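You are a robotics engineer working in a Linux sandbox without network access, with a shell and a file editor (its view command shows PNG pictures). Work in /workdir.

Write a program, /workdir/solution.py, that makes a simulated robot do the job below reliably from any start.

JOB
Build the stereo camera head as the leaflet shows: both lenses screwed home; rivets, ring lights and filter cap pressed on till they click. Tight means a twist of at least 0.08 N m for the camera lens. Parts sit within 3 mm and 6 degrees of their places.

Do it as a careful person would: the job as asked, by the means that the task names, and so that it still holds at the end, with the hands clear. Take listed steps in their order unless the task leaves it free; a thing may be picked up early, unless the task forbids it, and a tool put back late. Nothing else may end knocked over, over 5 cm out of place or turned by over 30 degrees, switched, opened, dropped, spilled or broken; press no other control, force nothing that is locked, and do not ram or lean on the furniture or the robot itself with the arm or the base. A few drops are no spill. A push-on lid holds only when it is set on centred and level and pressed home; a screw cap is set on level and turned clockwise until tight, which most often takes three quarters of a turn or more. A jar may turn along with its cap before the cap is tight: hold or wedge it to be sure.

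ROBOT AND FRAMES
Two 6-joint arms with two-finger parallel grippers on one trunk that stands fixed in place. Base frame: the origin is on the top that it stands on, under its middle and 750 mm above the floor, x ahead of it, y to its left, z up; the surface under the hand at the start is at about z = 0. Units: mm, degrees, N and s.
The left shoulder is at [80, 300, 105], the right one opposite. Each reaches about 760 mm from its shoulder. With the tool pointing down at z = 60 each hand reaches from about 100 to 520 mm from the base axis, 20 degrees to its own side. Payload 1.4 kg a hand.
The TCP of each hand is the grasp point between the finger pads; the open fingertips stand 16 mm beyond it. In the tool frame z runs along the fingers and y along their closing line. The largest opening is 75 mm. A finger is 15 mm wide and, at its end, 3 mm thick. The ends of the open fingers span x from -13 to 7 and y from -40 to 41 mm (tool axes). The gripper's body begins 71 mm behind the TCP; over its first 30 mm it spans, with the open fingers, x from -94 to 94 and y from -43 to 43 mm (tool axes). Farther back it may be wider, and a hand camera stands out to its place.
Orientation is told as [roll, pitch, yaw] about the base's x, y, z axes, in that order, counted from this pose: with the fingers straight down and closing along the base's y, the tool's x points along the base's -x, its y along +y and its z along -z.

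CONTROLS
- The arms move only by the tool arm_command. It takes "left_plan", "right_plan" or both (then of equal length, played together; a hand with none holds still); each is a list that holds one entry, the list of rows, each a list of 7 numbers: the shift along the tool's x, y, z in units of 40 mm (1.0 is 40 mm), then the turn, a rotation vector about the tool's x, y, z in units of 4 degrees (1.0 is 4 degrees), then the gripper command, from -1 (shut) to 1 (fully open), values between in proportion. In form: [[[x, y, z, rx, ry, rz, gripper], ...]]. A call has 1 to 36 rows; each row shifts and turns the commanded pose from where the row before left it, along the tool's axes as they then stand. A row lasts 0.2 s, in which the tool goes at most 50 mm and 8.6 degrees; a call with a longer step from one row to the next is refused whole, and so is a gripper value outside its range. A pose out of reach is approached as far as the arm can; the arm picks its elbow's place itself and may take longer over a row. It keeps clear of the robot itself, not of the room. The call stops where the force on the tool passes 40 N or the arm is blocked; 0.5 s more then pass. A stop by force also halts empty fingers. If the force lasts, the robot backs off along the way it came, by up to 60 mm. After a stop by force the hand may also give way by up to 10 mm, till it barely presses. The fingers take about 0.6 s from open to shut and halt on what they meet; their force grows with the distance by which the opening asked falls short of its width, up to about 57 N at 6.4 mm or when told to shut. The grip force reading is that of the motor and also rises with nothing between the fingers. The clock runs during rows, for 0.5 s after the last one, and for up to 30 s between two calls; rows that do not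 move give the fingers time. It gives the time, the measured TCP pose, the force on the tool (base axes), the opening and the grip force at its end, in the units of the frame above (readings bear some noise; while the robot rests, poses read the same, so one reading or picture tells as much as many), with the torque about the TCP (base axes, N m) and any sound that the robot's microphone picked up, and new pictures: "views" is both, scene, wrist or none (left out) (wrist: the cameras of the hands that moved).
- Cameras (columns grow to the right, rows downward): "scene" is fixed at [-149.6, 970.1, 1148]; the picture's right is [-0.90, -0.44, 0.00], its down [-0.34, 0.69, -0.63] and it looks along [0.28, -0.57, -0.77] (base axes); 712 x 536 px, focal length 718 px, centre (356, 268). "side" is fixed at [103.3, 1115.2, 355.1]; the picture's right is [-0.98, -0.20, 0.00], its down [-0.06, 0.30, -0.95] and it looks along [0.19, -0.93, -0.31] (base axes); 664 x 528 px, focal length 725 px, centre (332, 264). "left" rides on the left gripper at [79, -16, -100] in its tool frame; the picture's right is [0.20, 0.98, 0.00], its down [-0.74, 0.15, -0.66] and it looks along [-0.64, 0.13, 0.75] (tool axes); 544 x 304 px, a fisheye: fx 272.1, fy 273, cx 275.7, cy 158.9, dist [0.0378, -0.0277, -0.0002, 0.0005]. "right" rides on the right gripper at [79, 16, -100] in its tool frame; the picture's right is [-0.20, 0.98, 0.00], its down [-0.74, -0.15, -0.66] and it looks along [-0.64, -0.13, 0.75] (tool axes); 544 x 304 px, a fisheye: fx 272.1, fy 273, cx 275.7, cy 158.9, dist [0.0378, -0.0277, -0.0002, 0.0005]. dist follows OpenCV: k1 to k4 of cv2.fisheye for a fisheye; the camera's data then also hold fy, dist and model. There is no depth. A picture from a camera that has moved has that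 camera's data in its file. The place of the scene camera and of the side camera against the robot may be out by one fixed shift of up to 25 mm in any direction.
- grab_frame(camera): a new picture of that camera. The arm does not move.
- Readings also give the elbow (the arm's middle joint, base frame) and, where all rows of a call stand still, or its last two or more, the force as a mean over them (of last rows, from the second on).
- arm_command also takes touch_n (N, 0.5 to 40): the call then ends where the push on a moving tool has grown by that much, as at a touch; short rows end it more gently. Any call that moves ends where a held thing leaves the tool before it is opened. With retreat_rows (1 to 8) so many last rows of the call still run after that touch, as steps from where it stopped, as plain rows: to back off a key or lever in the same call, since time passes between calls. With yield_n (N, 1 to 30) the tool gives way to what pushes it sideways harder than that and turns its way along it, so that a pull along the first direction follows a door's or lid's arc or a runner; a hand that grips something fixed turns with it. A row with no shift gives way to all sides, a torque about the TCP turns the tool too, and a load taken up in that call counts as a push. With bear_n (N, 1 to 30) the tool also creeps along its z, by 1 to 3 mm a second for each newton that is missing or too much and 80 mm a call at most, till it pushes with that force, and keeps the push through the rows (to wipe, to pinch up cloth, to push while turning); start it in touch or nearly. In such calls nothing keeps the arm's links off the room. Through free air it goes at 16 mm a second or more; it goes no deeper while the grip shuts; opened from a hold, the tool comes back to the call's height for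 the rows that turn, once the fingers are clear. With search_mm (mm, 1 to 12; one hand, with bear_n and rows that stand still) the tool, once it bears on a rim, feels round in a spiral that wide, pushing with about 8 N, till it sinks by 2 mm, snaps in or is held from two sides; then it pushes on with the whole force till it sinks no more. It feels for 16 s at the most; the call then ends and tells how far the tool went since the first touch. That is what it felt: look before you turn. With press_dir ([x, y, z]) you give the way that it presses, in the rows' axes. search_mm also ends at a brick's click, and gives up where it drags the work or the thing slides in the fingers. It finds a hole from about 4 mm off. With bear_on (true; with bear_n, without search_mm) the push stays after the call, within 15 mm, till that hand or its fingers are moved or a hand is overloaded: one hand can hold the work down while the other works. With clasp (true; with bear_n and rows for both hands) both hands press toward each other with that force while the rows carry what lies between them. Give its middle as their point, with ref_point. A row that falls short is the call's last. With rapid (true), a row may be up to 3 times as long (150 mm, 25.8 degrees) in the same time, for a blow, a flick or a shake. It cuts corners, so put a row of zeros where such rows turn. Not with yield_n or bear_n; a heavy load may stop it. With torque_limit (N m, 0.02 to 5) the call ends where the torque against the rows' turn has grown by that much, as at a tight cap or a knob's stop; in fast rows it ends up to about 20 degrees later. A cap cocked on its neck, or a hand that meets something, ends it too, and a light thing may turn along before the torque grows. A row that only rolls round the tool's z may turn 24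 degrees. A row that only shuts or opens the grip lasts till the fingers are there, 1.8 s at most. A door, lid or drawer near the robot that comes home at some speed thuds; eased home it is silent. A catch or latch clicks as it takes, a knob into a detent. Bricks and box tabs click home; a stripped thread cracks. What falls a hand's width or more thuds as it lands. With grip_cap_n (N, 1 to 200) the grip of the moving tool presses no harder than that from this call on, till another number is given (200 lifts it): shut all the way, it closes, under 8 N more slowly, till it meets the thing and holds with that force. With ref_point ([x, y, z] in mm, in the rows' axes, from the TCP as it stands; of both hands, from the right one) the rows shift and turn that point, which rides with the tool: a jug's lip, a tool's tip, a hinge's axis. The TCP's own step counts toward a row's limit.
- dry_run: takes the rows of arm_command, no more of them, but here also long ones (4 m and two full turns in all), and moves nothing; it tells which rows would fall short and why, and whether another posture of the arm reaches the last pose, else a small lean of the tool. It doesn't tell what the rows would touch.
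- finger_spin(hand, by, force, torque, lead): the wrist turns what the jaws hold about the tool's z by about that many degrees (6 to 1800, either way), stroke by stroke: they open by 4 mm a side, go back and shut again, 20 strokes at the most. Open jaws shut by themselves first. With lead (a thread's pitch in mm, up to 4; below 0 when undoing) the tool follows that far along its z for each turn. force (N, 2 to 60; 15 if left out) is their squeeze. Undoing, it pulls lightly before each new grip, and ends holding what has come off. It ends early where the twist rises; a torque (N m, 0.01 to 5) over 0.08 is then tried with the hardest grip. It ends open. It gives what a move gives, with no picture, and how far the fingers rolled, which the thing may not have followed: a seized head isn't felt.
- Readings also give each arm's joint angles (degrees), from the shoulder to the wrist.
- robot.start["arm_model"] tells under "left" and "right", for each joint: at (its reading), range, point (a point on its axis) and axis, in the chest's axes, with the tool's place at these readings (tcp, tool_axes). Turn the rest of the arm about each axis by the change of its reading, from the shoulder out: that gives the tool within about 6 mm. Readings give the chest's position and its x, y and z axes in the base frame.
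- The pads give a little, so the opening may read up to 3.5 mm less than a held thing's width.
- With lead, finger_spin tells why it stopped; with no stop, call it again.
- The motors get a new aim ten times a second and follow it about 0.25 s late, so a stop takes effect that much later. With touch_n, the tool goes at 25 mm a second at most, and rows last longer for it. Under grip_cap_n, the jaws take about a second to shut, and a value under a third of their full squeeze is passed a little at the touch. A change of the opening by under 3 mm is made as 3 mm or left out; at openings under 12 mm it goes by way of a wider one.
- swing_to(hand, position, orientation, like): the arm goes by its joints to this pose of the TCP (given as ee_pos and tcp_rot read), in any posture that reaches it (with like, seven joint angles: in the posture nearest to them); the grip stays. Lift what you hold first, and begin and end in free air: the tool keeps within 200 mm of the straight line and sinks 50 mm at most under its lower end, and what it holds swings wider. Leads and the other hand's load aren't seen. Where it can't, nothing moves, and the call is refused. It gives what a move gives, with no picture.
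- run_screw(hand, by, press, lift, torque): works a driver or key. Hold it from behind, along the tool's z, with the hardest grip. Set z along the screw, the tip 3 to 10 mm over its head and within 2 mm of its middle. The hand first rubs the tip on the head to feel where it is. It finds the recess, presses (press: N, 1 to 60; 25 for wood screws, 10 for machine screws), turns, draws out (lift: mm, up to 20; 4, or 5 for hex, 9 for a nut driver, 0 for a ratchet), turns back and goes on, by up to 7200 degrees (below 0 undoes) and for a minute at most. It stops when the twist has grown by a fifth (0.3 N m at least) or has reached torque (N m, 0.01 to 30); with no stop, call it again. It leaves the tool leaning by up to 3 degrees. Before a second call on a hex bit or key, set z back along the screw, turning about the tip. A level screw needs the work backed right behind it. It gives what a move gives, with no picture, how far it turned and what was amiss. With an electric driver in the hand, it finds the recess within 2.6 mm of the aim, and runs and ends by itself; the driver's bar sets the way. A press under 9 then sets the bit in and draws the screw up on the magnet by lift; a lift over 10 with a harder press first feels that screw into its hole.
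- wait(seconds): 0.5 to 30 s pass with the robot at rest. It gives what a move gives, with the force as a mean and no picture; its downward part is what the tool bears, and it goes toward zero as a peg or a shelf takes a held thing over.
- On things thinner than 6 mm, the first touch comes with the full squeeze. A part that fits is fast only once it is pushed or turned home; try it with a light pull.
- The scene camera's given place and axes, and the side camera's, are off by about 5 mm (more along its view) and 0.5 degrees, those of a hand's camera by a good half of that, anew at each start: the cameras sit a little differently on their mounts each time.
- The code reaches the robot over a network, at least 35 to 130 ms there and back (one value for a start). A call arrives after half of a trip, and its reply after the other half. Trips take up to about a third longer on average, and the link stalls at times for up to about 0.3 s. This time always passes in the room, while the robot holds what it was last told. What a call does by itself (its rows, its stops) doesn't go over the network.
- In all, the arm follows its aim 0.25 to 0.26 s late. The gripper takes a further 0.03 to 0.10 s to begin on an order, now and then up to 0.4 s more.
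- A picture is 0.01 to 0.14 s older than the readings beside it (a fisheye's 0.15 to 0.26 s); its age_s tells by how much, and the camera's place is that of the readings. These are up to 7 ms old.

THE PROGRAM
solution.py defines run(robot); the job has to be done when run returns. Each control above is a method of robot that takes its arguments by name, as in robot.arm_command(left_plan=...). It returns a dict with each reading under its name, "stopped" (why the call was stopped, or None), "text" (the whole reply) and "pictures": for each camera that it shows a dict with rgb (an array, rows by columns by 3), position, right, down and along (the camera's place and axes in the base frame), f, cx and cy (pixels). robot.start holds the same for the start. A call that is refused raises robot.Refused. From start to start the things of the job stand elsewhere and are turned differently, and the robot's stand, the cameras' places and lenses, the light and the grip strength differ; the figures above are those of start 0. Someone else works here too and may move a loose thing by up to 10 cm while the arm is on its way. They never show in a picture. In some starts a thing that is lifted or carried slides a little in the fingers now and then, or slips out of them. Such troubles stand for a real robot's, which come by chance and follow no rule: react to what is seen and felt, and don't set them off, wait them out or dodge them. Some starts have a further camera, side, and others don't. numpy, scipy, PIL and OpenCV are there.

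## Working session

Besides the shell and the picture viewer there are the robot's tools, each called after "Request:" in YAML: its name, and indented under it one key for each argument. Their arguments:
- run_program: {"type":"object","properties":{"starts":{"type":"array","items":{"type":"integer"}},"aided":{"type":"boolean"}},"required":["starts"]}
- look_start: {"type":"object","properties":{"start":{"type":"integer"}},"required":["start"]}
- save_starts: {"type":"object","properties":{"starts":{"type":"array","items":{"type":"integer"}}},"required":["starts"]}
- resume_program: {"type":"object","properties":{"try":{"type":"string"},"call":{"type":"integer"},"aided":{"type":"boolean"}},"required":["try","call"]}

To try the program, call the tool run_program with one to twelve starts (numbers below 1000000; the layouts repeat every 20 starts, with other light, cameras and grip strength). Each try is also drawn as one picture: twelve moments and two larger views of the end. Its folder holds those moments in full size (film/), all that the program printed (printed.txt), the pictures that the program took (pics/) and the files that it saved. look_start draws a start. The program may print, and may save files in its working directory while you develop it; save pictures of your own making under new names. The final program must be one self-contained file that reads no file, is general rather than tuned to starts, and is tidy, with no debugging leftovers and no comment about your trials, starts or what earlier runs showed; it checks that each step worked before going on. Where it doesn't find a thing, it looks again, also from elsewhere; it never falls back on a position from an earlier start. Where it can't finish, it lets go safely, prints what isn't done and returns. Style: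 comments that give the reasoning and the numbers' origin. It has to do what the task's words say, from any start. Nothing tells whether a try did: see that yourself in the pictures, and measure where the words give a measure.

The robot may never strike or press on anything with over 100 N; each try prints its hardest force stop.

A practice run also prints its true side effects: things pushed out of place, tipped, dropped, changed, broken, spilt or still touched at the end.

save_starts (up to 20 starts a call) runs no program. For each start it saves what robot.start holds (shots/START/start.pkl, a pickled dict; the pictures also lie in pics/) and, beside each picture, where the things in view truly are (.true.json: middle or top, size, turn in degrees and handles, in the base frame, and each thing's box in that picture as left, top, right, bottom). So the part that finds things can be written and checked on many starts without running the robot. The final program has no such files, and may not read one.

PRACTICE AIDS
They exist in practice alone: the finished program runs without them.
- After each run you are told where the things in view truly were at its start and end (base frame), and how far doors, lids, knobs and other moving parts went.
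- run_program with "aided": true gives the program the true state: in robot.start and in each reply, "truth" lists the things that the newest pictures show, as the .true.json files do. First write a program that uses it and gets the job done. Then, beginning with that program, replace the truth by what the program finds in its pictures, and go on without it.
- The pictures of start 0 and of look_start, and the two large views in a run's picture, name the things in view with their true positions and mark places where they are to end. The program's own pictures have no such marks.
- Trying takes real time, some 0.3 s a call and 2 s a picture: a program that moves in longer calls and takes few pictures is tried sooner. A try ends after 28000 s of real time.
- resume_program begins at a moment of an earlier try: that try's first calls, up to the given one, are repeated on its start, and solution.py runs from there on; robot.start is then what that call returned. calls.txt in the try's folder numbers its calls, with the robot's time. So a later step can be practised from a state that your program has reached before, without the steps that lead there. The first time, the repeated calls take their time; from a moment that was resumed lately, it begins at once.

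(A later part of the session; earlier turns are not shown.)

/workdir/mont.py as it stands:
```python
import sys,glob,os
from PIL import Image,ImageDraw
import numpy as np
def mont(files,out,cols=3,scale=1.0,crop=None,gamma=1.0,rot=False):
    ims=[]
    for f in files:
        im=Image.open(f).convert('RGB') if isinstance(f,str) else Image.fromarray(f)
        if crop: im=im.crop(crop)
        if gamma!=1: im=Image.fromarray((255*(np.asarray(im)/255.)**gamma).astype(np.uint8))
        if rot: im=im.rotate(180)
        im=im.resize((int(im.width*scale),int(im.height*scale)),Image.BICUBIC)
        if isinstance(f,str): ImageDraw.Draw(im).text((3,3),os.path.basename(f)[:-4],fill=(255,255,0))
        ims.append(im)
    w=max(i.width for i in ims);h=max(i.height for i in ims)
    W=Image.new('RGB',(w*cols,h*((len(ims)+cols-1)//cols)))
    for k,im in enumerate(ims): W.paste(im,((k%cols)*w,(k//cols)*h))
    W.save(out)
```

Request:
run_program:
  starts: [20,21,22,23,24,25,26,27,28,29]
  aided: true

```text
start 20: the program ran to its end; ended at 1199 s after 672 calls; force stops 0; side effects: none; picture: runs/023_start20/film.png
truly, at the start (base frame, mm): camera housing middle [296.0, 160.0, 21.0], turned 28.0 degrees; dot projector middle [246.0, 643.0, 25.0], turned -94.0 degrees; face plate middle [398.0, 579.0, 28.0], turned 74.0 degrees; sensor board middle [306.0, 616.0, 18.0], turned -94.0 degrees; lens mount middle [242.0, 579.0, 17.0], turned -94.0 degrees; sensor board middle [301.0, 526.0, 18.0], turned -94.0 degrees; lens mount middle [238.0, 513.0, 17.0], turned -94.0 degrees; push rivet middle [270.0, -108.0, 21.0], turned -91.0 degrees; push rivet middle [269.0, -158.0, 21.0], turned -91.0 degrees; push rivet middle [269.0, -208.0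, 21.0], turned -91.0 degrees; push rivet middle [268.0, -258.0, 21.0], turned -91.0 degrees; camera lens middle [352.0, -124.0, 22.0], turned -91.0 degrees; camera lens middle [351.0, -190.0, 22.0], turned -91.0 degrees; ring light middle [418.0, -137.0, 10.0], turned -91.0 degrees; ring light middle [417.0, -233.0, 10.0], turned -91.0 degrees; filter cap middle [350.0, -252.0, 12.0], turned -91.0 degrees
truly, at the end (base frame, mm): camera housing middle [183.0, -32.0, 21.0], turned 58.0 degrees; dot projector middle [182.0, -32.0, 39.0], turned 148.0 degrees; face plate middle [182.0, -33.0, 52.0], turned -122.0 degrees; sensor board middle [156.0, -74.0, 28.0], turned -123.0 degrees; lens mount middle [156.0, -75.0, 42.0], turned -123.0 degrees; sensor board middle [209.0, 11.0, 28.0], turned -124.0 degrees; lens mount middle [209.0, 10.0, 42.0], turned -123.0 degrees; push rivet middle [107.0, -92.0, 44.0], turned -46.0 degrees; push rivet middle [258.0, 27.0, 44.0], turned -77.0 degrees; push rivet middle [162.0, -126.0, 44.0], turned -48.0 degrees; push rivet middle [203.0, 62.0, 44.0], turned -46.0 degrees; camera lens middle [156.0, -75.0, 65.0], turned -109.0 degrees; camera lens middle [209.0, 10.0, 65.0], turned -110.0 degrees; ring light middle [156.0, -75.0, 52.0], turned -109.0 degrees; ring light middle [209.0, 10.0, 52.0], turned -109.0 degrees; filter cap middle [182.0, -32.0, 54.0], turned -109.0 degrees
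ALL DONE

start 21: the program ran to its end; ended at 752 s after 459 calls; force stops 0; side effects: none; picture: runs/023_start21/film.png
truly, at the start (base frame, mm): camera housing middle [278.0, 71.0, 21.0], turned 62.0 degrees; dot projector middle [186.0, 538.0, 25.0], turned -86.0 degrees; face plate middle [319.0, 447.0, 28.0], turned -91.0 degrees; sensor board middle [250.0, 520.0, 18.0], turned -86.0 degrees; lens mount middle [191.0, 474.0, 17.0], turned -86.0 degrees; sensor board middle [257.0, 430.0, 20.0], turned -86.0 degrees; lens mount middle [196.0, 408.0, 17.0], turned -86.0 degrees; push rivet middle [218.0, -145.0, 21.0], turned -90.0 degrees; push rivet middle [218.0, -195.0, 21.0], turned -90.0 degrees; push rivet middle [218.0, -245.0, 21.0], turned -90.0 degrees; push rivet middle [218.0, -295.0, 21.0], turned -90.0 degrees; camera lens middle [300.0, -160.0, 22.0], turned -90.0 degrees; camera lens middle [300.0, -226.0, 22.0], turned -90.0 degrees; ring light middle [366.0, -172.0, 10.0], turned -90.0 degrees; ring light middle [366.0, -268.0, 10.0], turned -90.0 degrees; filter cap middle [300.0, -288.0, 12.0], turned -90.0 degrees
truly, at the end (base frame, mm): camera housing middle [223.0, -26.0, 21.0], turned 3.0 degrees; dot projector middle [223.0, -26.0, 39.0], turned 93.0 degrees; face plate middle [223.0, -27.0, 52.0], turned -177.0 degrees; sensor board middle [273.0, -24.0, 28.0], turned -178.0 degrees; lens mount middle [273.0, -24.0, 42.0], turned -177.0 degrees; sensor board middle [174.0, -28.0, 28.0], turned -177.0 degrees; lens mount middle [174.0, -28.0, 42.0], turned -177.0 degrees; push rivet middle [134.0, -63.0, 44.0], turned -58.0 degrees; push rivet middle [312.0, 10.0, 44.0], turned -40.0 degrees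; push rivet middle [218.0, -245.0, 21.0], turned -90.0 degrees; push rivet middle [218.0, -295.0, 21.0], turned -90.0 degrees; camera lens middle [300.0, -160.0, 22.0], turned -90.0 degrees; camera lens middle [300.0, -226.0, 22.0], turned -90.0 degrees; ring light middle [366.0, -172.0, 10.0], turned -90.0 degrees; ring light middle [366.0, -268.0, 10.0], turned -90.0 degrees; filter cap middle [300.0, -288.0, 12.0], turned -90.0 degrees
Giving up: the rivet isn't where it was
Not done: rivet, rivet, lens, lens, filter cap, ring light, ring light

start 22: the program ran to its end; ended at 1230 s after 696 calls; force stops 0; side effects: none; picture: runs/023_start22/film.png
truly, at the start (base frame, mm): camera housing middle [212.0, 142.0, 21.0], turned -136.0 degrees; dot projector middle [245.0, 558.0, 25.0], turned -90.0 degrees; face plate middle [416.0, 570.0, 25.0], turned -92.0 degrees; sensor board middle [307.0, 535.0, 18.0], turned -90.0 degrees; lens mount middle [245.0, 494.0, 17.0], turned -90.0 degrees; sensor board middle [307.0, 445.0, 18.0], turned -90.0 degrees; lens mount middle [245.0, 428.0, 17.0], turned -90.0 degrees; push rivet middle [271.0, -146.0, 21.0], turned -90.0 degrees; push rivet middle [271.0, -196.0, 21.0], turned -90.0 degrees; push rivet middle [270.0, -246.0, 21.0], turned -90.0 degrees; push rivet middle [270.0, -296.0, 21.0], turned -90.0 degrees; camera lens middle [353.0, -161.0, 22.0], turned -90.0 degrees; camera lens middle [352.0, -227.0, 22.0], turned -90.0 degrees; ring light middle [419.0, -173.0, 10.0], turned -90.0 degrees; ring light middle [418.0, -269.0, 10.0], turned -90.0 degrees; filter cap middle [352.0, -289.0, 12.0], turned -90.0 degrees
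truly, at the end (base frame, mm): camera housing middle [220.0, -45.0, 21.0], turned -151.0 degrees; dot projector middle [219.0, -46.0, 39.0], turned 120.0 degrees; face plate middle [220.0, -46.0, 52.0], turned 29.0 degrees; sensor board middle [177.0, -70.0, 28.0], turned -151.0 degrees; lens mount middle [176.0, -70.0, 42.0], turned -152.0 degrees; sensor board middle [264.0, -20.0, 28.0], turned -152.0 degrees; lens mount middle [263.0, -21.0, 42.0], turned -151.0 degrees; push rivet middle [125.0, -61.0, 44.0], turned -64.0 degrees; push rivet middle [314.0, -29.0, 44.0], turned -49.0 degrees; push rivet middle [157.0, -118.0, 44.0], turned -48.0 degrees; push rivet middle [282.0, 28.0, 44.0], turned -34.0 degrees; camera lens middle [176.0, -70.0, 65.0], turned -110.0 degrees; camera lens middle [263.0, -21.0, 65.0], turned -124.0 degrees; ring light middle [176.0, -70.0, 52.0], turned -110.0 degrees; ring light middle [263.0, -21.0, 52.0], turned -34.0 degrees; filter cap middle [219.0, -46.0, 54.0], turned -49.0 degrees
ALL DONE

start 23: the program ran to its end; ended at 1642 s after 881 calls; force stops 0; side effects: none; picture: runs/023_start23/film.png
truly, at the start (base frame, mm): camera housing middle [222.0, 79.0, 21.0], turned -159.0 degrees; dot projector middle [240.0, 460.0, 25.0], turned -93.0 degrees; face plate middle [380.0, 388.0, 28.0], turned 124.0 degrees; sensor board middle [300.0, 434.0, 18.0], turned -92.0 degrees; lens mount middle [237.0, 396.0, 17.0], turned -93.0 degrees; sensor board middle [296.0, 344.0, 18.0], turned -93.0 degrees; lens mount middle [234.0, 330.0, 17.0], turned -93.0 degrees; push rivet middle [277.0, -273.0, 21.0], turned -95.0 degrees; push rivet middle [273.0, -322.0, 21.0], turned -95.0 degrees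; push rivet middle [269.0, -372.0, 21.0], turned -95.0 degrees; push rivet middle [265.0, -422.0, 21.0], turned -95.0 degrees; camera lens middle [358.0, -294.0, 22.0], turned -95.0 degrees; camera lens middle [352.0, -360.0, 22.0], turned -95.0 degrees; ring light middle [422.0, -311.0, 10.0], turned -95.0 degrees; ring light middle [415.0, -407.0, 10.0], turned -95.0 degrees; filter cap middle [347.0, -422.0, 12.0], turned -95.0 degrees
truly, at the end (base frame, mm): camera housing middle [224.0, -44.0, 21.0], turned -159.0 degrees; dot projector middle [224.0, -44.0, 39.0], turned -159.0 degrees; face plate middle [224.0, -43.0, 52.0], turned -159.0 degrees; sensor board middle [177.0, -61.0, 28.0], turned -159.0 degrees; lens mount middle [271.0, -26.0, 42.0], turned -161.0 degrees; sensor board middle [271.0, -26.0, 28.0], turned -160.0 degrees; lens mount middle [177.0, -61.0, 42.0], turned -160.0 degrees; push rivet middle [128.0, -46.0, 44.0], turned -19.0 degrees; push rivet middle [320.0, -42.0, 44.0], turned -33.0 degrees; push rivet middle [151.0, -107.0, 44.0], turned -15.0 degrees; push rivet middle [297.0, 19.0, 44.0], turned 0.0 degrees; camera lens middle [177.0, -61.0, 65.0], turned -31.0 degrees; camera lens middle [271.0, -26.0, 65.0], turned 14.0 degrees; ring light middle [178.0, -61.0, 52.0], turned 45.0 degrees; ring light middle [271.0, -25.0, 52.0], turned -29.0 degrees; filter cap middle [224.0, -44.0, 54.0], turned 0.0 degrees
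ALL DONE

start 24: the program ran to its end; ended at 1176 s after 663 calls; force stops 0; side effects: none; picture: runs/023_start24/film.png
truly, at the start (base frame, mm): camera housing middle [261.0, 246.0, 21.0], turned 173.0 degrees; dot projector middle [235.0, 589.0, 25.0], turned -87.0 degrees; face plate middle [390.0, 528.0, 28.0], turned -87.0 degrees; sensor board middle [298.0, 569.0, 18.0], turned -87.0 degrees; lens mount middle [238.0, 525.0, 17.0], turned -87.0 degrees; sensor board middle [302.0, 479.0, 18.0], turned -87.0 degrees; lens mount middle [241.0, 460.0, 17.0], turned -87.0 degrees; push rivet middle [261.0, -116.0, 21.0], turned -90.0 degrees; push rivet middle [261.0, -166.0, 21.0], turned -90.0 degrees; push rivet middle [262.0, -216.0, 21.0], turned -90.0 degrees; push rivet middle [262.0, -266.0, 21.0], turned -90.0 degrees; camera lens middle [343.0, -131.0, 22.0], turned -90.0 degrees; camera lens middle [343.0, -197.0, 22.0], turned -90.0 degrees; ring light middle [409.0, -142.0, 10.0], turned -90.0 degrees; ring light middle [410.0, -238.0, 10.0], turned -90.0 degrees; filter cap middle [344.0, -259.0, 12.0], turned -90.0 degrees
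truly, at the end (base frame, mm): camera housing middle [140.0, -9.0, 21.0], turned 83.0 degrees; dot projector middle [140.0, -10.0, 39.0], turned 83.0 degrees; face plate middle [140.0, -9.0, 52.0], turned 83.0 degrees; sensor board middle [134.0, -59.0, 28.0], turned -97.0 degrees; lens mount middle [134.0, -59.0, 42.0], turned -99.0 degrees; sensor board middle [146.0, 41.0, 28.0], turned -98.0 degrees; lens mount middle [146.0, 41.0, 42.0], turned -98.0 degrees; push rivet middle [161.0, -103.0, 44.0], turned -68.0 degrees; push rivet middle [183.0, 77.0, 44.0], turned -82.0 degrees; push rivet middle [97.0, -95.0, 44.0], turned -39.0 degrees; push rivet middle [119.0, 85.0, 44.0], turned 6.0 degrees; camera lens middle [146.0, 41.0, 65.0], turned -101.0 degrees; camera lens middle [134.0, -59.0, 65.0], turned -102.0 degrees; ring light middle [146.0, 41.0, 52.0], turned -100.0 degrees; ring light middle [134.0, -59.0, 52.0], turned -100.0 degrees; filter cap middle [140.0, -10.0, 54.0], turned -99.0 degrees
ALL DONE

start 25: the program ran to its end; ended at 1237 s after 675 calls; force stops 0; side effects: none; picture: runs/023_start25/film.png
truly, at the start (base frame, mm): camera housing middle [299.0, 218.0, 21.0], turned 42.0 degrees; dot projector middle [240.0, 645.0, 25.0], turned -92.0 degrees; face plate middle [375.0, 669.0, 28.0], turned 99.0 degrees; sensor board middle [301.0, 619.0, 18.0], turned -92.0 degrees; lens mount middle [237.0, 581.0, 17.0], turned -92.0 degrees; sensor board middle [297.0, 529.0, 18.0], turned -92.0 degrees; lens mount middle [234.0, 515.0, 17.0], turned -92.0 degrees; push rivet middle [273.0, -73.0, 21.0], turned -93.0 degrees; push rivet middle [270.0, -123.0, 21.0], turned -93.0 degrees; push rivet middle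 [267.0, -173.0, 21.0], turned -93.0 degrees; push rivet middle [264.0, -223.0, 21.0], turned -93.0 degrees; camera lens middle [354.0, -93.0, 22.0], turned -93.0 degrees; camera lens middle [350.0, -159.0, 22.0], turned -93.0 degrees; ring light middle [419.0, -109.0, 10.0], turned -93.0 degrees; ring light middle [414.0, -204.0, 10.0], turned -93.0 degrees; filter cap middle [347.0, -221.0, 12.0], turned -93.0 degrees
truly, at the end (base frame, mm): camera housing middle [178.0, -10.0, 21.0], turned 73.0 degrees; dot projector middle [178.0, -10.0, 39.0], turned 73.0 degrees; face plate middle [177.0, -10.0, 52.0], turned -108.0 degrees; sensor board middle [163.0, -57.0, 28.0], turned -107.0 degrees; lens mount middle [163.0, -57.0, 42.0], turned -109.0 degrees; sensor board middle [192.0, 37.0, 28.0], turned -109.0 degrees; lens mount middle [193.0, 38.0, 42.0], turned -108.0 degrees; push rivet middle [119.0, -86.0, 44.0], turned -66.0 degrees; push rivet middle [236.0, 67.0, 44.0], turned -4.0 degrees; push rivet middle [181.0, -106.0, 44.0], turned -80.0 degrees; push rivet middle [174.0, 86.0, 44.0], turned 9.0 degrees; camera lens middle [163.0, -57.0, 65.0], turned -113.0 degrees; camera lens middle [193.0, 38.0, 65.0], turned -112.0 degrees; ring light middle [162.0, -57.0, 52.0], turned -110.0 degrees; ring light middle [193.0, 38.0, 52.0], turned -111.0 degrees; filter cap middle [178.0, -10.0, 54.0], turned -111.0 degrees
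ALL DONE

start 26: the program ran to its end; ended at 1246 s after 701 calls; force stops 0; side effects: none; picture: runs/023_start26/film.png
truly, at the start (base frame, mm): camera housing middle [248.0, 75.0, 21.0], turned 19.0 degrees; dot projector middle [250.0, 544.0, 25.0], turned -94.0 degrees; face plate middle [397.0, 523.0, 26.0], turned 120.0 degrees; sensor board middle [311.0, 517.0, 18.0], turned -94.0 degrees; lens mount middle [246.0, 480.0, 17.0], turned -94.0 degrees; sensor board middle [305.0, 427.0, 18.0], turned -94.0 degrees; lens mount middle [242.0, 414.0, 17.0], turned -94.0 degrees; push rivet middle [271.0, -150.0, 21.0], turned -93.0 degrees; push rivet middle [269.0, -200.0, 21.0], turned -93.0 degrees; push rivet middle [266.0, -250.0, 21.0], turned -93.0 degrees; push rivet middle [263.0, -300.0, 21.0], turned -93.0 degrees; camera lens middle [352.0, -170.0, 22.0], turned -93.0 degrees; camera lens middle [349.0, -236.0, 22.0], turned -93.0 degrees; ring light middle [418.0, -185.0, 10.0], turned -93.0 degrees; ring light middle [413.0, -281.0, 10.0], turned -93.0 degrees; filter cap middle [346.0, -297.0, 12.0], turned -93.0 degrees
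truly, at the end (base frame, mm): camera housing middle [215.0, -52.0, 21.0], turned 20.0 degrees; dot projector middle [215.0, -52.0, 39.0], turned 110.0 degrees; face plate middle [214.0, -52.0, 52.0], turned 20.0 degrees; sensor board middle [168.0, -69.0, 28.0], turned -161.0 degrees; lens mount middle [167.0, -69.0, 42.0], turned -162.0 degrees; sensor board middle [262.0, -35.0, 28.0], turned -159.0 degrees; lens mount middle [261.0, -35.0, 42.0], turned -162.0 degrees; push rivet middle [119.0, -52.0, 44.0], turned -57.0 degrees; push rivet middle [311.0, -52.0, 44.0], turned -43.0 degrees; push rivet middle [141.0, -113.0, 44.0], turned -42.0 degrees; push rivet middle [289.0, 9.0, 44.0], turned -87.0 degrees; camera lens middle [167.0, -69.0, 65.0], turned -104.0 degrees; camera lens middle [261.0, -35.0, 65.0], turned -119.0 degrees; ring light middle [167.0, -69.0, 52.0], turned -102.0 degrees; ring light middle [261.0, -35.0, 52.0], turned -43.0 degrees; filter cap middle [215.0, -52.0, 54.0], turned -12.0 degrees
ALL DONE

start 27: the program ran to its end; ended at 1237 s after 704 calls; force stops 0; side effects: none; picture: runs/023_start27/film.png
truly, at the start (base frame, mm): camera housing middle [223.0, 98.0, 21.0], turned 91.0 degrees; dot projector middle [234.0, 572.0, 25.0], turned -90.0 degrees; face plate middle [310.0, 406.0, 24.0], turned 89.0 degrees; sensor board middle [296.0, 549.0, 18.0], turned -90.0 degrees; lens mount middle [234.0, 508.0, 17.0], turned -90.0 degrees; sensor board middle [295.0, 459.0, 19.0], turned -90.0 degrees; lens mount middle [233.0, 442.0, 17.0], turned -90.0 degrees; push rivet middle [265.0, -155.0, 21.0], turned -90.0 degrees; push rivet middle [265.0, -205.0, 21.0], turned -90.0 degrees;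 push rivet middle [265.0, -255.0, 21.0], turned -90.0 degrees; push rivet middle [265.0, -305.0, 21.0], turned -90.0 degrees; camera lens middle [347.0, -170.0, 22.0], turned -90.0 degrees; camera lens middle [347.0, -236.0, 22.0], turned -90.0 degrees; ring light middle [413.0, -182.0, 10.0], turned -90.0 degrees; ring light middle [413.0, -278.0, 10.0], turned -90.0 degrees; filter cap middle [347.0, -298.0, 12.0], turned -90.0 degrees
truly, at the end (base frame, mm): camera housing middle [178.0, -23.0, 21.0], turned 76.0 degrees; dot projector middle [178.0, -23.0, 39.0], turned 76.0 degrees; face plate middle [178.0, -23.0, 52.0], turned -104.0 degrees; sensor board middle [190.0, 25.0, 28.0], turned -104.0 degrees; lens mount middle [190.0, 25.0, 42.0], turned -106.0 degrees; sensor board middle [166.0, -72.0, 28.0], turned -105.0 degrees; lens mount middle [166.0, -71.0, 42.0], turned -104.0 degrees; push rivet middle [168.0, 72.0, 44.0], turned -58.0 degrees; push rivet middle [188.0, -119.0, 44.0], turned -57.0 degrees; push rivet middle [231.0, 57.0, 44.0], turned -43.0 degrees; push rivet middle [125.0, -103.0, 44.0], turned -14.0 degrees; camera lens middle [190.0, 25.0, 65.0], turned -106.0 degrees; camera lens middle [166.0, -71.0, 65.0], turned -103.0 degrees; ring light middle [190.0, 25.0, 52.0], turned -104.0 degrees; ring light middle [166.0, -72.0, 52.0], turned -29.0 degrees; filter cap middle [178.0, -23.0, 54.0], turned -14.0 degrees
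ALL DONE

start 28: the program ran to its end; ended at 1407 s after 895 calls; force stops 0; side effects: none; picture: runs/023_start28/film.png
truly, at the start (base frame, mm): camera housing middle [262.0, 87.0, 21.0], turned 179.0 degrees; dot projector middle [242.0, 430.0, 25.0], turned -87.0 degrees; face plate middle [375.0, 466.0, 24.0], turned 58.0 degrees; sensor board middle [305.0, 410.0, 19.0], turned -87.0 degrees; lens mount middle [245.0, 366.0, 17.0], turned -87.0 degrees; sensor board middle [309.0, 320.0, 18.0], turned -87.0 degrees; lens mount middle [248.0, 300.0, 17.0], turned -87.0 degrees; push rivet middle [265.0, -248.0, 21.0], turned -86.0 degrees; push rivet middle [269.0, -298.0, 21.0], turned -86.0 degrees; push rivet middle [272.0, -348.0, 21.0], turned -86.0 degrees; push rivet middle [275.0, -398.0, 21.0], turned -86.0 degrees; camera lens middle [348.0, -258.0, 22.0], turned -86.0 degrees; camera lens middle [352.0, -324.0, 22.0], turned -86.0 degrees; ring light middle [415.0, -266.0, 10.0], turned -86.0 degrees; ring light middle [421.0, -361.0, 10.0], turned -86.0 degrees; filter cap middle [356.0, -386.0, 12.0], turned -86.0 degrees
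truly, at the end (base frame, mm): camera housing middle [212.0, -56.0, 21.0], turned -151.0 degrees; face plate middle [226.0, 125.0, 10.0], turned -2.0 degrees; sensor board middle [256.0, -31.0, 28.0], turned -151.0 degrees; lens mount middle [256.0, -31.0, 42.0], turned -151.0 degrees; sensor board middle [169.0, -80.0, 28.0], turned -150.0 degrees; lens mount middle [168.0, -80.0, 42.0], turned -149.0 degrees; push rivet middle [265.0, -248.0, 21.0], turned -86.0 degrees; push rivet middle [269.0, -298.0, 21.0], turned -86.0 degrees; push rivet middle [272.0, -348.0, 21.0], turned -86.0 degrees; push rivet middle [275.0, -398.0, 21.0], turned -86.0 degrees; camera lens middle [348.0, -258.0, 22.0], turned -86.0 degrees; camera lens middle [352.0, -324.0, 22.0], turned -86.0 degrees; ring light middle [415.0, -266.0, 10.0], turned -86.0 degrees; ring light middle [421.0, -361.0, 10.0], turned -86.0 degrees; filter cap middle [356.0, -386.0, 12.0], turned -86.0 degrees; sensor tray middle [335.0, 366.0, 9.0], turned -87.0 degrees
Giving up: no dot projector to be found
Not done: dot projector, face plate, rivet, rivet, rivet, rivet, lens, lens, filter cap, ring light, ring light

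start 29: the program ran to its end; ended at 300 s after 196 calls; force stops 0; side effects: none; picture: runs/023_start29/film.png
truly, at the start (base frame, mm): camera housing middle [244.0, 55.0, 21.0], turned -117.0 degrees; dot projector middle [233.0, 433.0, 25.0], turned -86.0 degrees; face plate middle [396.0, 405.0, 28.0], turned 97.0 degrees; sensor board middle [297.0, 415.0, 18.0], turned -86.0 degrees; lens mount middle [238.0, 370.0, 17.0], turned -86.0 degrees; sensor board middle [304.0, 325.0, 18.0], turned -86.0 degrees; lens mount middle [243.0, 304.0, 17.0], turned -86.0 degrees; push rivet middle [265.0, -255.0, 21.0], turned -90.0 degrees; push rivet middle [265.0, -305.0, 21.0], turned -90.0 degrees; push rivet middle [265.0, -355.0, 21.0], turned -90.0 degrees; push rivet middle [265.0, -405.0, 21.0], turned -90.0 degrees; camera lens middle [347.0, -270.0, 22.0], turned -90.0 degrees; camera lens middle [347.0, -336.0, 22.0], turned -90.0 degrees; ring light middle [413.0, -282.0, 10.0], turned -90.0 degrees; ring light middle [413.0, -378.0, 10.0], turned -90.0 degrees; filter cap middle [347.0, -398.0, 12.0], turned -90.0 degrees
truly, at the end (base frame, mm): camera housing middle [167.0, -24.0, 21.0], turned -102.0 degrees; dot projector middle [233.0, 433.0, 25.0], turned -86.0 degrees; face plate middle [230.0, 142.0, 10.0], turned -30.0 degrees; sensor board middle [177.0, 25.0, 28.0], turned -102.0 degrees; lens mount middle [238.0, 370.0, 17.0], turned -86.0 degrees; sensor board middle [156.0, -72.0, 28.0], turned -102.0 degrees; lens mount middle [243.0, 304.0, 17.0], turned -86.0 degrees; push rivet middle [265.0, -255.0, 21.0], turned -90.0 degrees; push rivet middle [265.0, -305.0, 21.0], turned -90.0 degrees; push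 rivet middle [265.0, -355.0, 21.0], turned -90.0 degrees; push rivet middle [265.0, -405.0, 21.0], turned -90.0 degrees; camera lens middle [347.0, -270.0, 22.0], turned -90.0 degrees; camera lens middle [347.0, -336.0, 22.0], turned -90.0 degrees; ring light middle [413.0, -282.0, 10.0], turned -90.0 degrees; ring light middle [413.0, -378.0, 10.0], turned -90.0 degrees; filter cap middle [347.0, -398.0, 12.0], turned -90.0 degrees
Giving up: the right arm fell short
Not done: lens mount, lens mount, dot projector, face plate, rivet, rivet, rivet, rivet, lens, lens, filter cap, ring light, ring light
```

```bash
cd /workdir; cp -r src tmp/src_run023; for s in 20 21 22 23 24 25 26 27 28 29; do echo "== $s"; grep -E 'SETBACK|LOST|!!' runs/023_start$s/log.txt | grep -v -E 'snap' | cut -c1-220 | head -40; done
```

```text
== 20
== 21
 405   666 SETBACK the fingers don't get round the rivet
 411   674 LOST rivet [395.35 -64.67   3.59]
 411   674 SETBACK the rivet isn't where it was
 424   695 LOST rivet [428.54 -77.37   6.01]
 424   695 SETBACK the rivet isn't where it was
 442   723 SETBACK the fingers don't get round the rivet
 447   734   !! arm_command  the right forearm leant on something, up to 6 N
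 449   736   !! arm_command  the right forearm leant on something, up to 5 N
 454   743   !! arm_command  the right forearm leant on something, up to 5 N
 455   743 LOST rivet [460.6  -48.3    5.88]
 455   743 SETBACK the rivet isn't where it was
== 22
 435   709   !! arm_command  heard: pop
 573  1032   !! arm_command stopped in row 4 (right hand): the held thing left the tool; the commanded pose is now the measured one stopped in row 4 (right hand): the held thing left the tool; the commanded pose is now t
== 23
 170   261 LOST lens mount [240.22 391.56   3.66]
 170   261 SETBACK the lens mount isn't where it was
 539   873   !! arm_command  heard: pop
 681  1212   !! arm_command stopped in row 23 (right hand): the held thing left the tool; the commanded pose is now the measured one stopped in row 23 (right hand): the held thing left the tool; the commanded pose is now
 686  1226   !! arm_command stopped in row 14 (right hand): the held thing left the tool; the commanded pose is now the measured one stopped in row 14 (right hand): the held thing left the tool; the commanded pose is now
 691  1240   !! arm_command stopped in row 12 (right hand): the held thing left the tool; the commanded pose is now the measured one stopped in row 12 (right hand): the held thing left the tool; the commanded pose is now
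 696  1255   !! arm_command stopped in row 13 (right hand): the held thing left the tool; the commanded pose is now the measured one stopped in row 13 (right hand): the held thing left the tool; the commanded pose is now
 701  1271   !! arm_command stopped in row 13 (right hand): the held thing left the tool; the commanded pose is now the measured one stopped in row 13 (right hand): the held thing left the tool; the commanded pose is now
 706  1286   !! arm_command stopped in row 13 (right hand): the held thing left the tool; the commanded pose is now the measured one stopped in row 13 (right hand): the held thing left the tool; the commanded pose is now
 711  1304   !! arm_command stopped in row 25 (right hand): the held thing left the tool; the commanded pose is now the measured one stopped in row 25 (right hand): the held thing left the tool; the commanded pose is now
 718  1317 SETBACK the lens doesn't sit right
 757  1418   !! arm_command stopped in row 25 (right hand): the held thing left the tool; the commanded pose is now the measured one stopped in row 25 (right hand): the held thing left the tool; the commanded pose is now
== 24
  80   122 LOST sensor board [326.63 566.5   16.45]
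  80   122 SETBACK the sensor board isn't where it was
== 25
   1     1   !! arm_command  head pan, tilt: [27.1, 47.8]
   2     2   !! swing_to  head pan, tilt: [27.1, 47.8]
   3     4   !! arm_command  head pan, tilt: [27.1, 47.8]
   4     5   !! swing_to  head pan, tilt: [27.1, 47.8]
   6     8   !! arm_command  head pan, tilt: [27.1, 47.8]
   7     9   !! swing_to  head pan, tilt: [27.1, 47.8]
   8    10   !! arm_command  head pan, tilt: [27.1, 47.8]
   9    11   !! swing_to  head pan, tilt: [27.1, 47.8]
  10    13   !! arm_command  head pan, tilt: [27.1, 47.8]
  11    14   !! swing_to  head pan, tilt: [27.1, 47.8]
  13    17   !! arm_command  head pan, tilt: [27.1, 47.8]
  14    18   !! swing_to  head pan, tilt: [27.1, 47.8]
  15    23   !! arm_command  head pan, tilt: [27.1, 47.8]
  16    23   !! swing_to  head pan, tilt: [27.1, 47.8]
  18    27   !! arm_command  head pan, tilt: [27.1, 47.8]
  19    27   !! swing_to  head pan, tilt: [27.1, 47.8]
  21    31   !! arm_command  head pan, tilt: [27.1, 47.8]
  22    32   !! swing_to  head pan, tilt: [27.1, 47.8]
  24    36   !! arm_command  head pan, tilt: [27.1, 47.8]
  25    36   !! swing_to  head pan, tilt: [27.1, 47.8]
  27    40   !! arm_command  head pan, tilt: [27.1, 47.8]
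  28    41   !! swing_to  head pan, tilt: [27.1, 47.8]
  30    44   !! arm_command  head pan, tilt: [27.1, 47.8]
  31    44   !! swing_to  head pan, tilt: [27.1, 47.8]
  33    47   !! arm_command  head pan, tilt: [27.1, 47.8]
  34    48   !! swing_to  head pan, tilt: [27.1, 47.8]
  35    53   !! arm_command  head pan, tilt: [27.1, 47.8]
  36    54   !! swing_to  head pan, tilt: [27.1, 47.8]
  38    56   !! arm_command  head pan, tilt: [27.1, 47.8]
  39    57   !! swing_to  head pan, tilt: [27.1, 47.8]
  41    61   !! arm_command  head pan, tilt: [27.1, 47.8]
  42    62   !! swing_to  head pan, tilt: [27.1, 47.8]
  44    65   !! arm_command  head pan, tilt: [27.1, 47.8]
  45    66   !! swing_to  head pan, tilt: [27.1, 47.8]
  47    68   !! arm_command  head pan, tilt: [27.1, 47.8]
  48    69   !! swing_to  head pan, tilt: [27.1, 47.8]
  50    72   !! arm_command  head pan, tilt: [27.1, 47.8]
  51    72   !! swing_to  head pan, tilt: [27.1, 47.8]
  53    76   !! arm_command  head pan, tilt: [27.1, 47.8]
  54    76   !! swing_to  head pan, tilt: [27.1, 47.8]
== 26
 430   705   !! arm_command  heard: pop
 529   913   !! arm_command stopped in row 3 (right hand): the held thing left the tool; the commanded pose is now the measured one stopped in row 3 (right hand): the held thing left the tool; the commanded pose is now t
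== 27
== 28
 295   457 LOST dot projector [212.75 -51.32  19.55]
 295   457 SETBACK the dot projector doesn't sit right
 444   694 SETBACK no dot projector to be found
 593   929 SETBACK no dot projector to be found
 742  1165 SETBACK no dot projector to be found
 891  1400 SETBACK no dot projector to be found
== 29
 174   274   !! arm_command  right hand out of reach, approached as far as the arm can: row 22 (row 22: the arm would meet the robot's body; short by 8.0 mm and 2.0 degrees)
 174   274 SETBACK the right arm fell short
 178   277   !! arm_command  right hand out of reach, approached as far as the arm can: row 2 (row 2: the arm would meet the robot's body; short by 17.0 mm and 4.0 degrees)
 178   277 SETBACK the right arm fell short
 182   280   !! arm_command  right hand out of reach, approached as far as the arm can: row 1 (row 1: the arm would meet the robot's body; short by 7.0 mm and 2.0 degrees)
 182   280 SETBACK the right arm fell short
 186   285   !! arm_command  right hand out of reach, approached as far as the arm can: row 5 (row 5: the arm would meet the robot's body; short by 5.0 mm and 4.0 degrees)
 186   285 SETBACK the right arm fell short
 190   289   !! arm_command  right hand out of reach, approached as far as the arm can: row 1 (row 1: the arm would meet the robot's body; short by 9.0 mm and 1.0 degrees)
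 190   289 SETBACK the right arm fell short
```

```bash
cd /workdir && grep -v ' share ' runs/023_start29/log.txt | sed -n '1,400p' | cut -c1-190 | grep -v FOUND | tail -75; sed -n '168,176p' runs/023_start29/calls.txt | cut -c1-250
```

```text
  57    86     stray 0.68 [-1.39 -2.4   0.21 -0.14  0.28 -0.15]
  61    90 at grasp [ 0.91  0.16  0.37 -0.26  0.21  0.18]
  62    92 gripped 2.90 60.20
  76   109 housing at [-0.11 -1.43  0.4  -0.39  0.16 -0.65]
  76   109 grasp face plate 50.27 0 97.33 0.74
  76   109 plate goal [225. 145.] -30.00
  85   128 at grasp [ 0.39  1.11  0.09 -0.07 -0.01 -0.02]
  86   130 gripped 5.50 60.10
  99   152     stray 0.33 [-4.35  4.89  0.45  0.05  0.13  0.77]
 108   164 STATE before 0 wall 199.95 cpu 11.84
 108   164 grasp sensor board 11.50 0 4.57 0.71
 111   170     stray 0.46 [-0.65  0.86 -1.75  0.44  1.67 -3.43]
 116   177 at grasp [ 0.17 -1.11  0.21 -0.2   0.    0.22]
 117   179 gripped 42.80 59.90
 119   180 in hand [-0.28  0.4  11.82] 0.36
 119   180 seat cost 58.24 -13.05
 122   186 STATE over 0 wall 225.00 cpu 12.93
 126   195 hover 0.67 [-0.42 -0.63  1.87 -0.16 -0.2  -0.53]
 127   197 dipped [-0.57 -0.44 -1.06  0.29  0.02 -0.54] [1.08, 0.92, 1.85]
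 130   202 hover 0.36 [ 0.48 -0.15  1.25  0.12 -0.14 -0.23]
 131   204 dipped [-0.22  1.01 -3.33  0.91  0.32  0.16] [-0.1, 0.15, 0.43]
 132   206 sunk 33.10 [-0.16 -0.05  6.88  0.19  0.24  0.38] level 32.97 [0.7, -1.72, 1.86]
 133   206 seen [-0.29  0.03  6.56  0.18  0.28  0.25]
 137   211 PLACED sensor board True [-0.15  0.03  0.19  0.2  -0.09  0.05] 26.29
 137   211 STATE before 1 wall 259.75 cpu 14.04
 137   211 grasp sensor board 3.23 0 4.64 1.32
 144   220 at grasp [-0.57  0.43 -0.51  0.07  0.02 -0.21]
 145   222 gripped 42.80 60.00
 147   224 in hand [ 0.   -0.42 12.21] 1.43
 147   224 seat cost 74.23 -11.93
 150   230 STATE over 1 wall 286.91 cpu 14.76
 153   235 hover 1.26 [-0.43 -1.38  2.   -0.02  0.12  0.3 ]
 155   238 hover 0.26 [-0.01 -0.61  2.54 -0.09  0.04  0.29]
 156   241 dipped [-0.54  0.79 -2.61  0.84  0.19  0.16] [-0.66, 1.27, -0.29]
 157   242 sunk 33.10 [-0.   -0.68  6.97 -0.13 -0.15 -0.11] level 33.06 [0.97, -2.05, 1.75]
 158   242 seen [-0.13  0.11  6.7   0.01 -0.18 -0.15]
 162   247 PLACED sensor board True [ 0.06 -0.18  0.26  0.17 -0.02 -0.26] 26.36
 162   247 STATE before 2 wall 316.02 cpu 16.13
 171   262 grasp lens mount 93.34 0 118.19 0.14
 174   274   !! arm_command  right hand out of reach, approached as far as the arm can: row 22 (row 22: the arm would meet the robot's body; short by 8.0 mm and 2.0 degrees)
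 174   274 SETBACK the right arm fell short
 177   276 grasp lens mount 293.34 0 118.19 0.14
 178   277   !! arm_command  right hand out of reach, approached as far as the arm can: row 2 (row 2: the arm would meet the robot's body; short by 17.0 mm and 4.0 degrees)
 178   277 SETBACK the right arm fell short
 181   280 grasp lens mount 493.34 0 118.19 0.14
 182   280   !! arm_command  right hand out of reach, approached as far as the arm can: row 1 (row 1: the arm would meet the robot's body; short by 7.0 mm and 2.0 degrees)
 182   280 SETBACK the right arm fell short
 185   283 grasp lens mount 514.43 0 -151.81 0.14
 186   285   !! arm_command  right hand out of reach, approached as far as the arm can: row 5 (row 5: the arm would meet the robot's body; short by 5.0 mm and 4.0 degrees)
 186   285 SETBACK the right arm fell short
 189   287 grasp lens mount 693.34 0 118.19 0.14
 190   289   !! arm_command  right hand out of reach, approached as far as the arm can: row 1 (row 1: the arm would meet the robot's body; short by 9.0 mm and 1.0 degrees)
 190   289 SETBACK the right arm fell short
 190   289 Traceback (most recent call last):
  File "solution.py", line 1948, in run
    job.prepare(); job.assemble(); log('ALL DONE'); print('ALL DONE')
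                   ~~~~~~~~~~~~^^
  File "solution.py", line 1857, in assemble
    self.attempt(self.fit, step)
    ~~~~~~~~~~~~^^^^^^^^^^^^^^^^
  File "solution.py", line 1841, in attempt
    return action(*arguments)
  File "solution.py", line 1791, in fit
    self.pick(arm, part, self.best_grasp(arm, part))
    ~~~~~~~~~^^^^^^^^^^^^^^^^^^^^^^^^^^^^^^^^^^^^^^^
  File "solution.py", line 1378, in pick
    arm.travel(raised(thing.pose @ grasp.pose, 48))
    ~~~~~~~~~~^^^^^^^^^^^^^^^^^^^^^^^^^^^^^^^^^^^^^
  File "solution.py", line 1025, in travel
    self.play(path + self.line(self.leaning(T), start=path[-1]))
    ~~~~~~~~~^^^^^^^^^^^^^^^^^^^^^^^^^^^^^^^^^^^^^^^^^^^^^^^^^^^
  File "solution.py", line 960, in play
    raise Setback(f"the {self.side} arm fell short")
<run_path>.Setback: the right arm fell short

168 256.4 s grab_frame
169 260.9 s arm_command
170 261.7 s swing_to
171 261.8 s grab_frame
172 267.7 s arm_command
173 268.4 s swing_to
174 273.5 s arm_command
175 274.3 s arm_command
176 275.1 s swing_to
```

View /workdir/runs/023_start29/film.png

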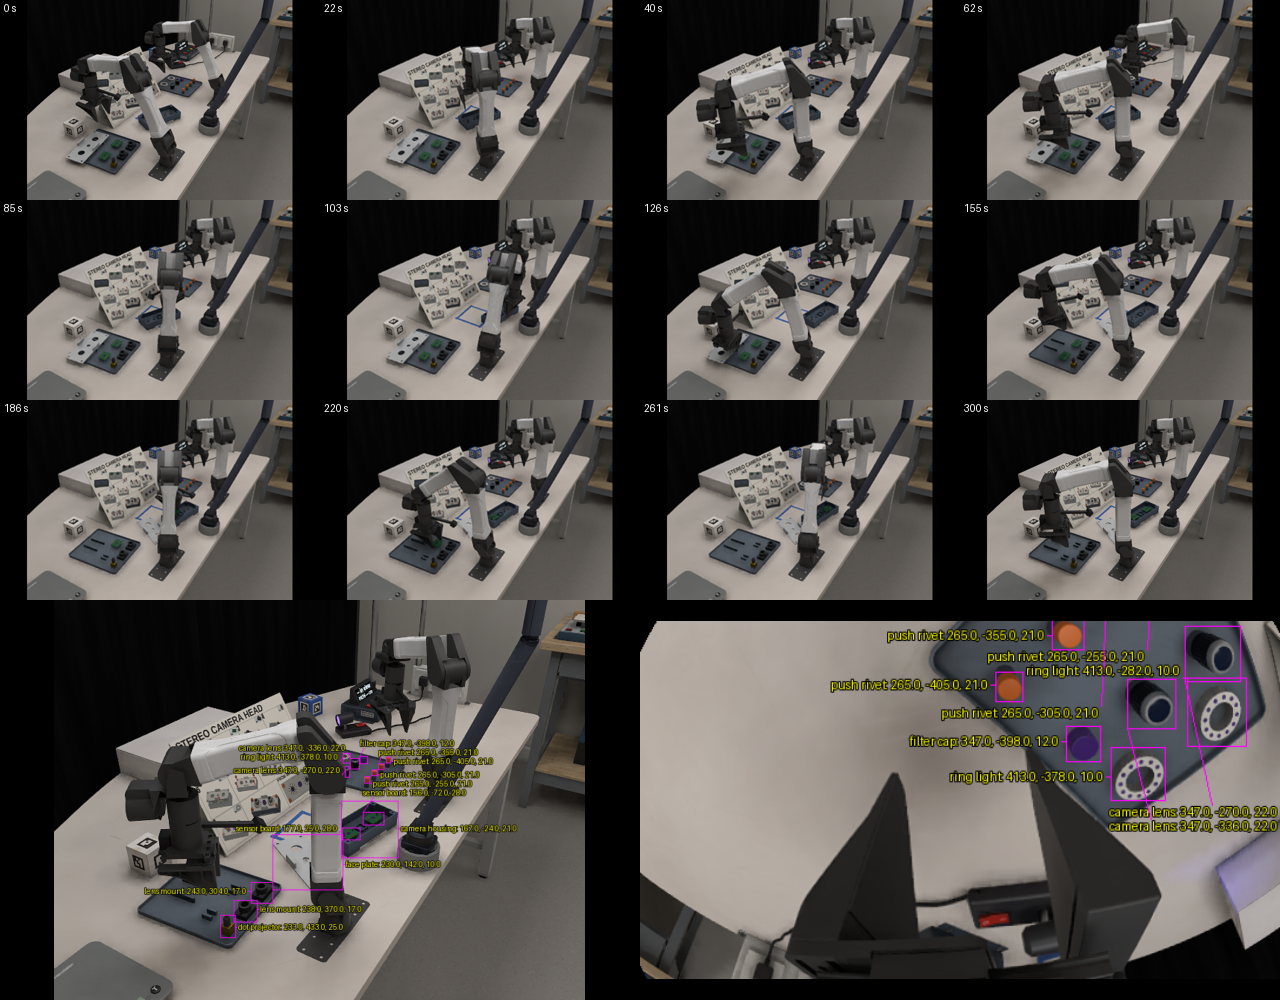

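```bash
cd /workdir && grep -E 'FOUND|LOST' runs/023_start29/log.txt | cut -c1-150; grep -B1 'FOUND lens mount' runs/023_start29/log.txt | cut -c1-170;  awk '$1>=162 && $1<=172' runs/023_start29/log.txt | cut -c1-150 | head -70; cat dev/sh.py
```

```text
  17    23 FOUND housing [242.06  59.21  -0.  ] 65.52 0.00
  17    23 FOUND sensor board [290.59 333.47  19.56] 96.76 0.77
  23    33 FOUND face plate [385.47 414.47  20.53] 98.33 0.58
  23    33 FOUND sensor board [286.45 423.7   18.71] 95.56 0.99
  26    37 FOUND dot projector [222.61 444.24   4.01] 5.62 0.11
  37    54 FOUND rivet [ 255.38 -259.82    6.1 ] 0.00 0.10
  37    54 FOUND lens [ 338.36 -274.05    6.14] 0.00 0.22
  43    63 FOUND ring light [ 410.81 -378.01    4.18] -0.00 0.14
  43    63 FOUND ring light [ 409.86 -281.14    4.12] -0.00 0.04
  43    63 FOUND filter cap [ 344.59 -398.55    4.04] 0.00 0.02
  43    63 FOUND rivet [ 262.4  -406.66    6.02] 0.00 0.04
  43    63 FOUND rivet [ 262.01 -355.95    6.02] 0.00 0.02
  43    63 FOUND rivet [ 261.57 -305.32    6.04] 0.00 0.06
  43    63 FOUND lens [ 344.42 -336.01    6.05] 0.00 0.06
 168   256 FOUND lens mount [236.3  307.4    3.97] 94.31 0.21
 171   262 FOUND lens mount [-75.3  -59.46   3.97] 28.19 0.14
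 168   256     lens mount share 0.80 n 119 tint 0.66 0.81 [-2.21 18.27 -0.15 -0.01  0.32  4.27]
 168   256 FOUND lens mount [236.3  307.4    3.97] 94.31 0.21
--
 171   262     lens mount share 0.60 n 29 tint 0.57 0.87 [-4.19 -2.39 -0.02  0.15  0.07 13.22]
 171   262 FOUND lens mount [-75.3  -59.46   3.97] 28.19 0.14
 162   247     housing share 0.72 n 667 tint 0.88 0.96 [-0.1   0.48  0.84  0.09  0.06 -0.03]
 162   247       . housing share 0.72 n 570 [159.76 -21.2    0.65] 77.90
 162   247       . sensor board share 0.74 n 94 [50.45  0.03 26.18] -0.09
 162   247     sensor board share 0.79 n 84 tint 0.80 0.96 [ 0.01  0.02  0.69  0.05  0.29 -0.28]
 162   247 PLACED sensor board True [ 0.06 -0.18  0.26  0.17 -0.02 -0.26] 26.36
 162   247 STATE before 2 wall 316.02 cpu 16.13
 165   252     housing share 0.75 n 482 tint 0.84 0.93 [ 1.57 -0.14 -0.56  0.18 -0.11  0.06]
 165   252       . housing share 0.79 n 378 [160.01 -21.11   0.65] 77.88
 165   252       . sensor board share 0.82 n 94 [-50.55   0.17  26.13] -0.25
 165   252       . sensor board share 0.88 n 12 [50.22  0.31 26.28] -0.22
 165   252     face plate share 0.79 n 92 tint 0.93 0.91 [ 0.42  0.49 -0.08  0.05  0.17  0.15]
 168   256     face plate share 0.80 n 217 tint 0.96 0.94 [ 0.56  0.32  0.22 -0.28  0.07  0.09]
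 168   256     lens mount share 0.80 n 119 tint 0.66 0.81 [-2.21 18.27 -0.15 -0.01  0.32  4.27]
 168   256 FOUND lens mount [236.3  307.4    3.97] 94.31 0.21
 171   262     housing share 0.75 n 597 tint 0.86 0.94 [-1.61  0.27  0.58  0.13  0.23 -0.28]
 171   262       . housing share 0.79 n 452 [159.56 -21.2    0.68] 77.84
 171   262       . sensor board share 0.78 n 82 [-50.64  -0.05  26.14] -0.30
 171   262       . sensor board share 0.79 n 69 [50.    0.28 26.33] -0.13
 171   262     face plate share 0.86 n 104 tint 0.93 0.92 [ 0.12 -0.38  0.07  0.13 -0.04 -0.03]
 171   262     lens mount share 0.60 n 29 tint 0.57 0.87 [-4.19 -2.39 -0.02  0.15  0.07 13.22]
 171   262 FOUND lens mount [-75.3  -59.46   3.97] 28.19 0.14
 171   262 grasp lens mount 93.34 0 118.19 0.14
# usage: sh.py scale cols run:n,n,n run:n-m ...
import sys,glob
sys.path.insert(0,'/workdir')
from mont import mont
fs=[]
for a in sys.argv[3:]:
    r,ns=a.split(':'); all_=sorted(glob.glob(f'/workdir/runs/{r}/o/0*.jpg'))
    for n in ns.split(','):
        lo,hi=(n.split('-')*2)[:2]; fs+=[f for f in all_ if int(lo)<=int(f[-8:-4])<=int(hi)]
mont(fs,'/workdir/tmp/a.png',int(sys.argv[2]),float(sys.argv[1])); print([f[-8:-4] for f in fs])
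```

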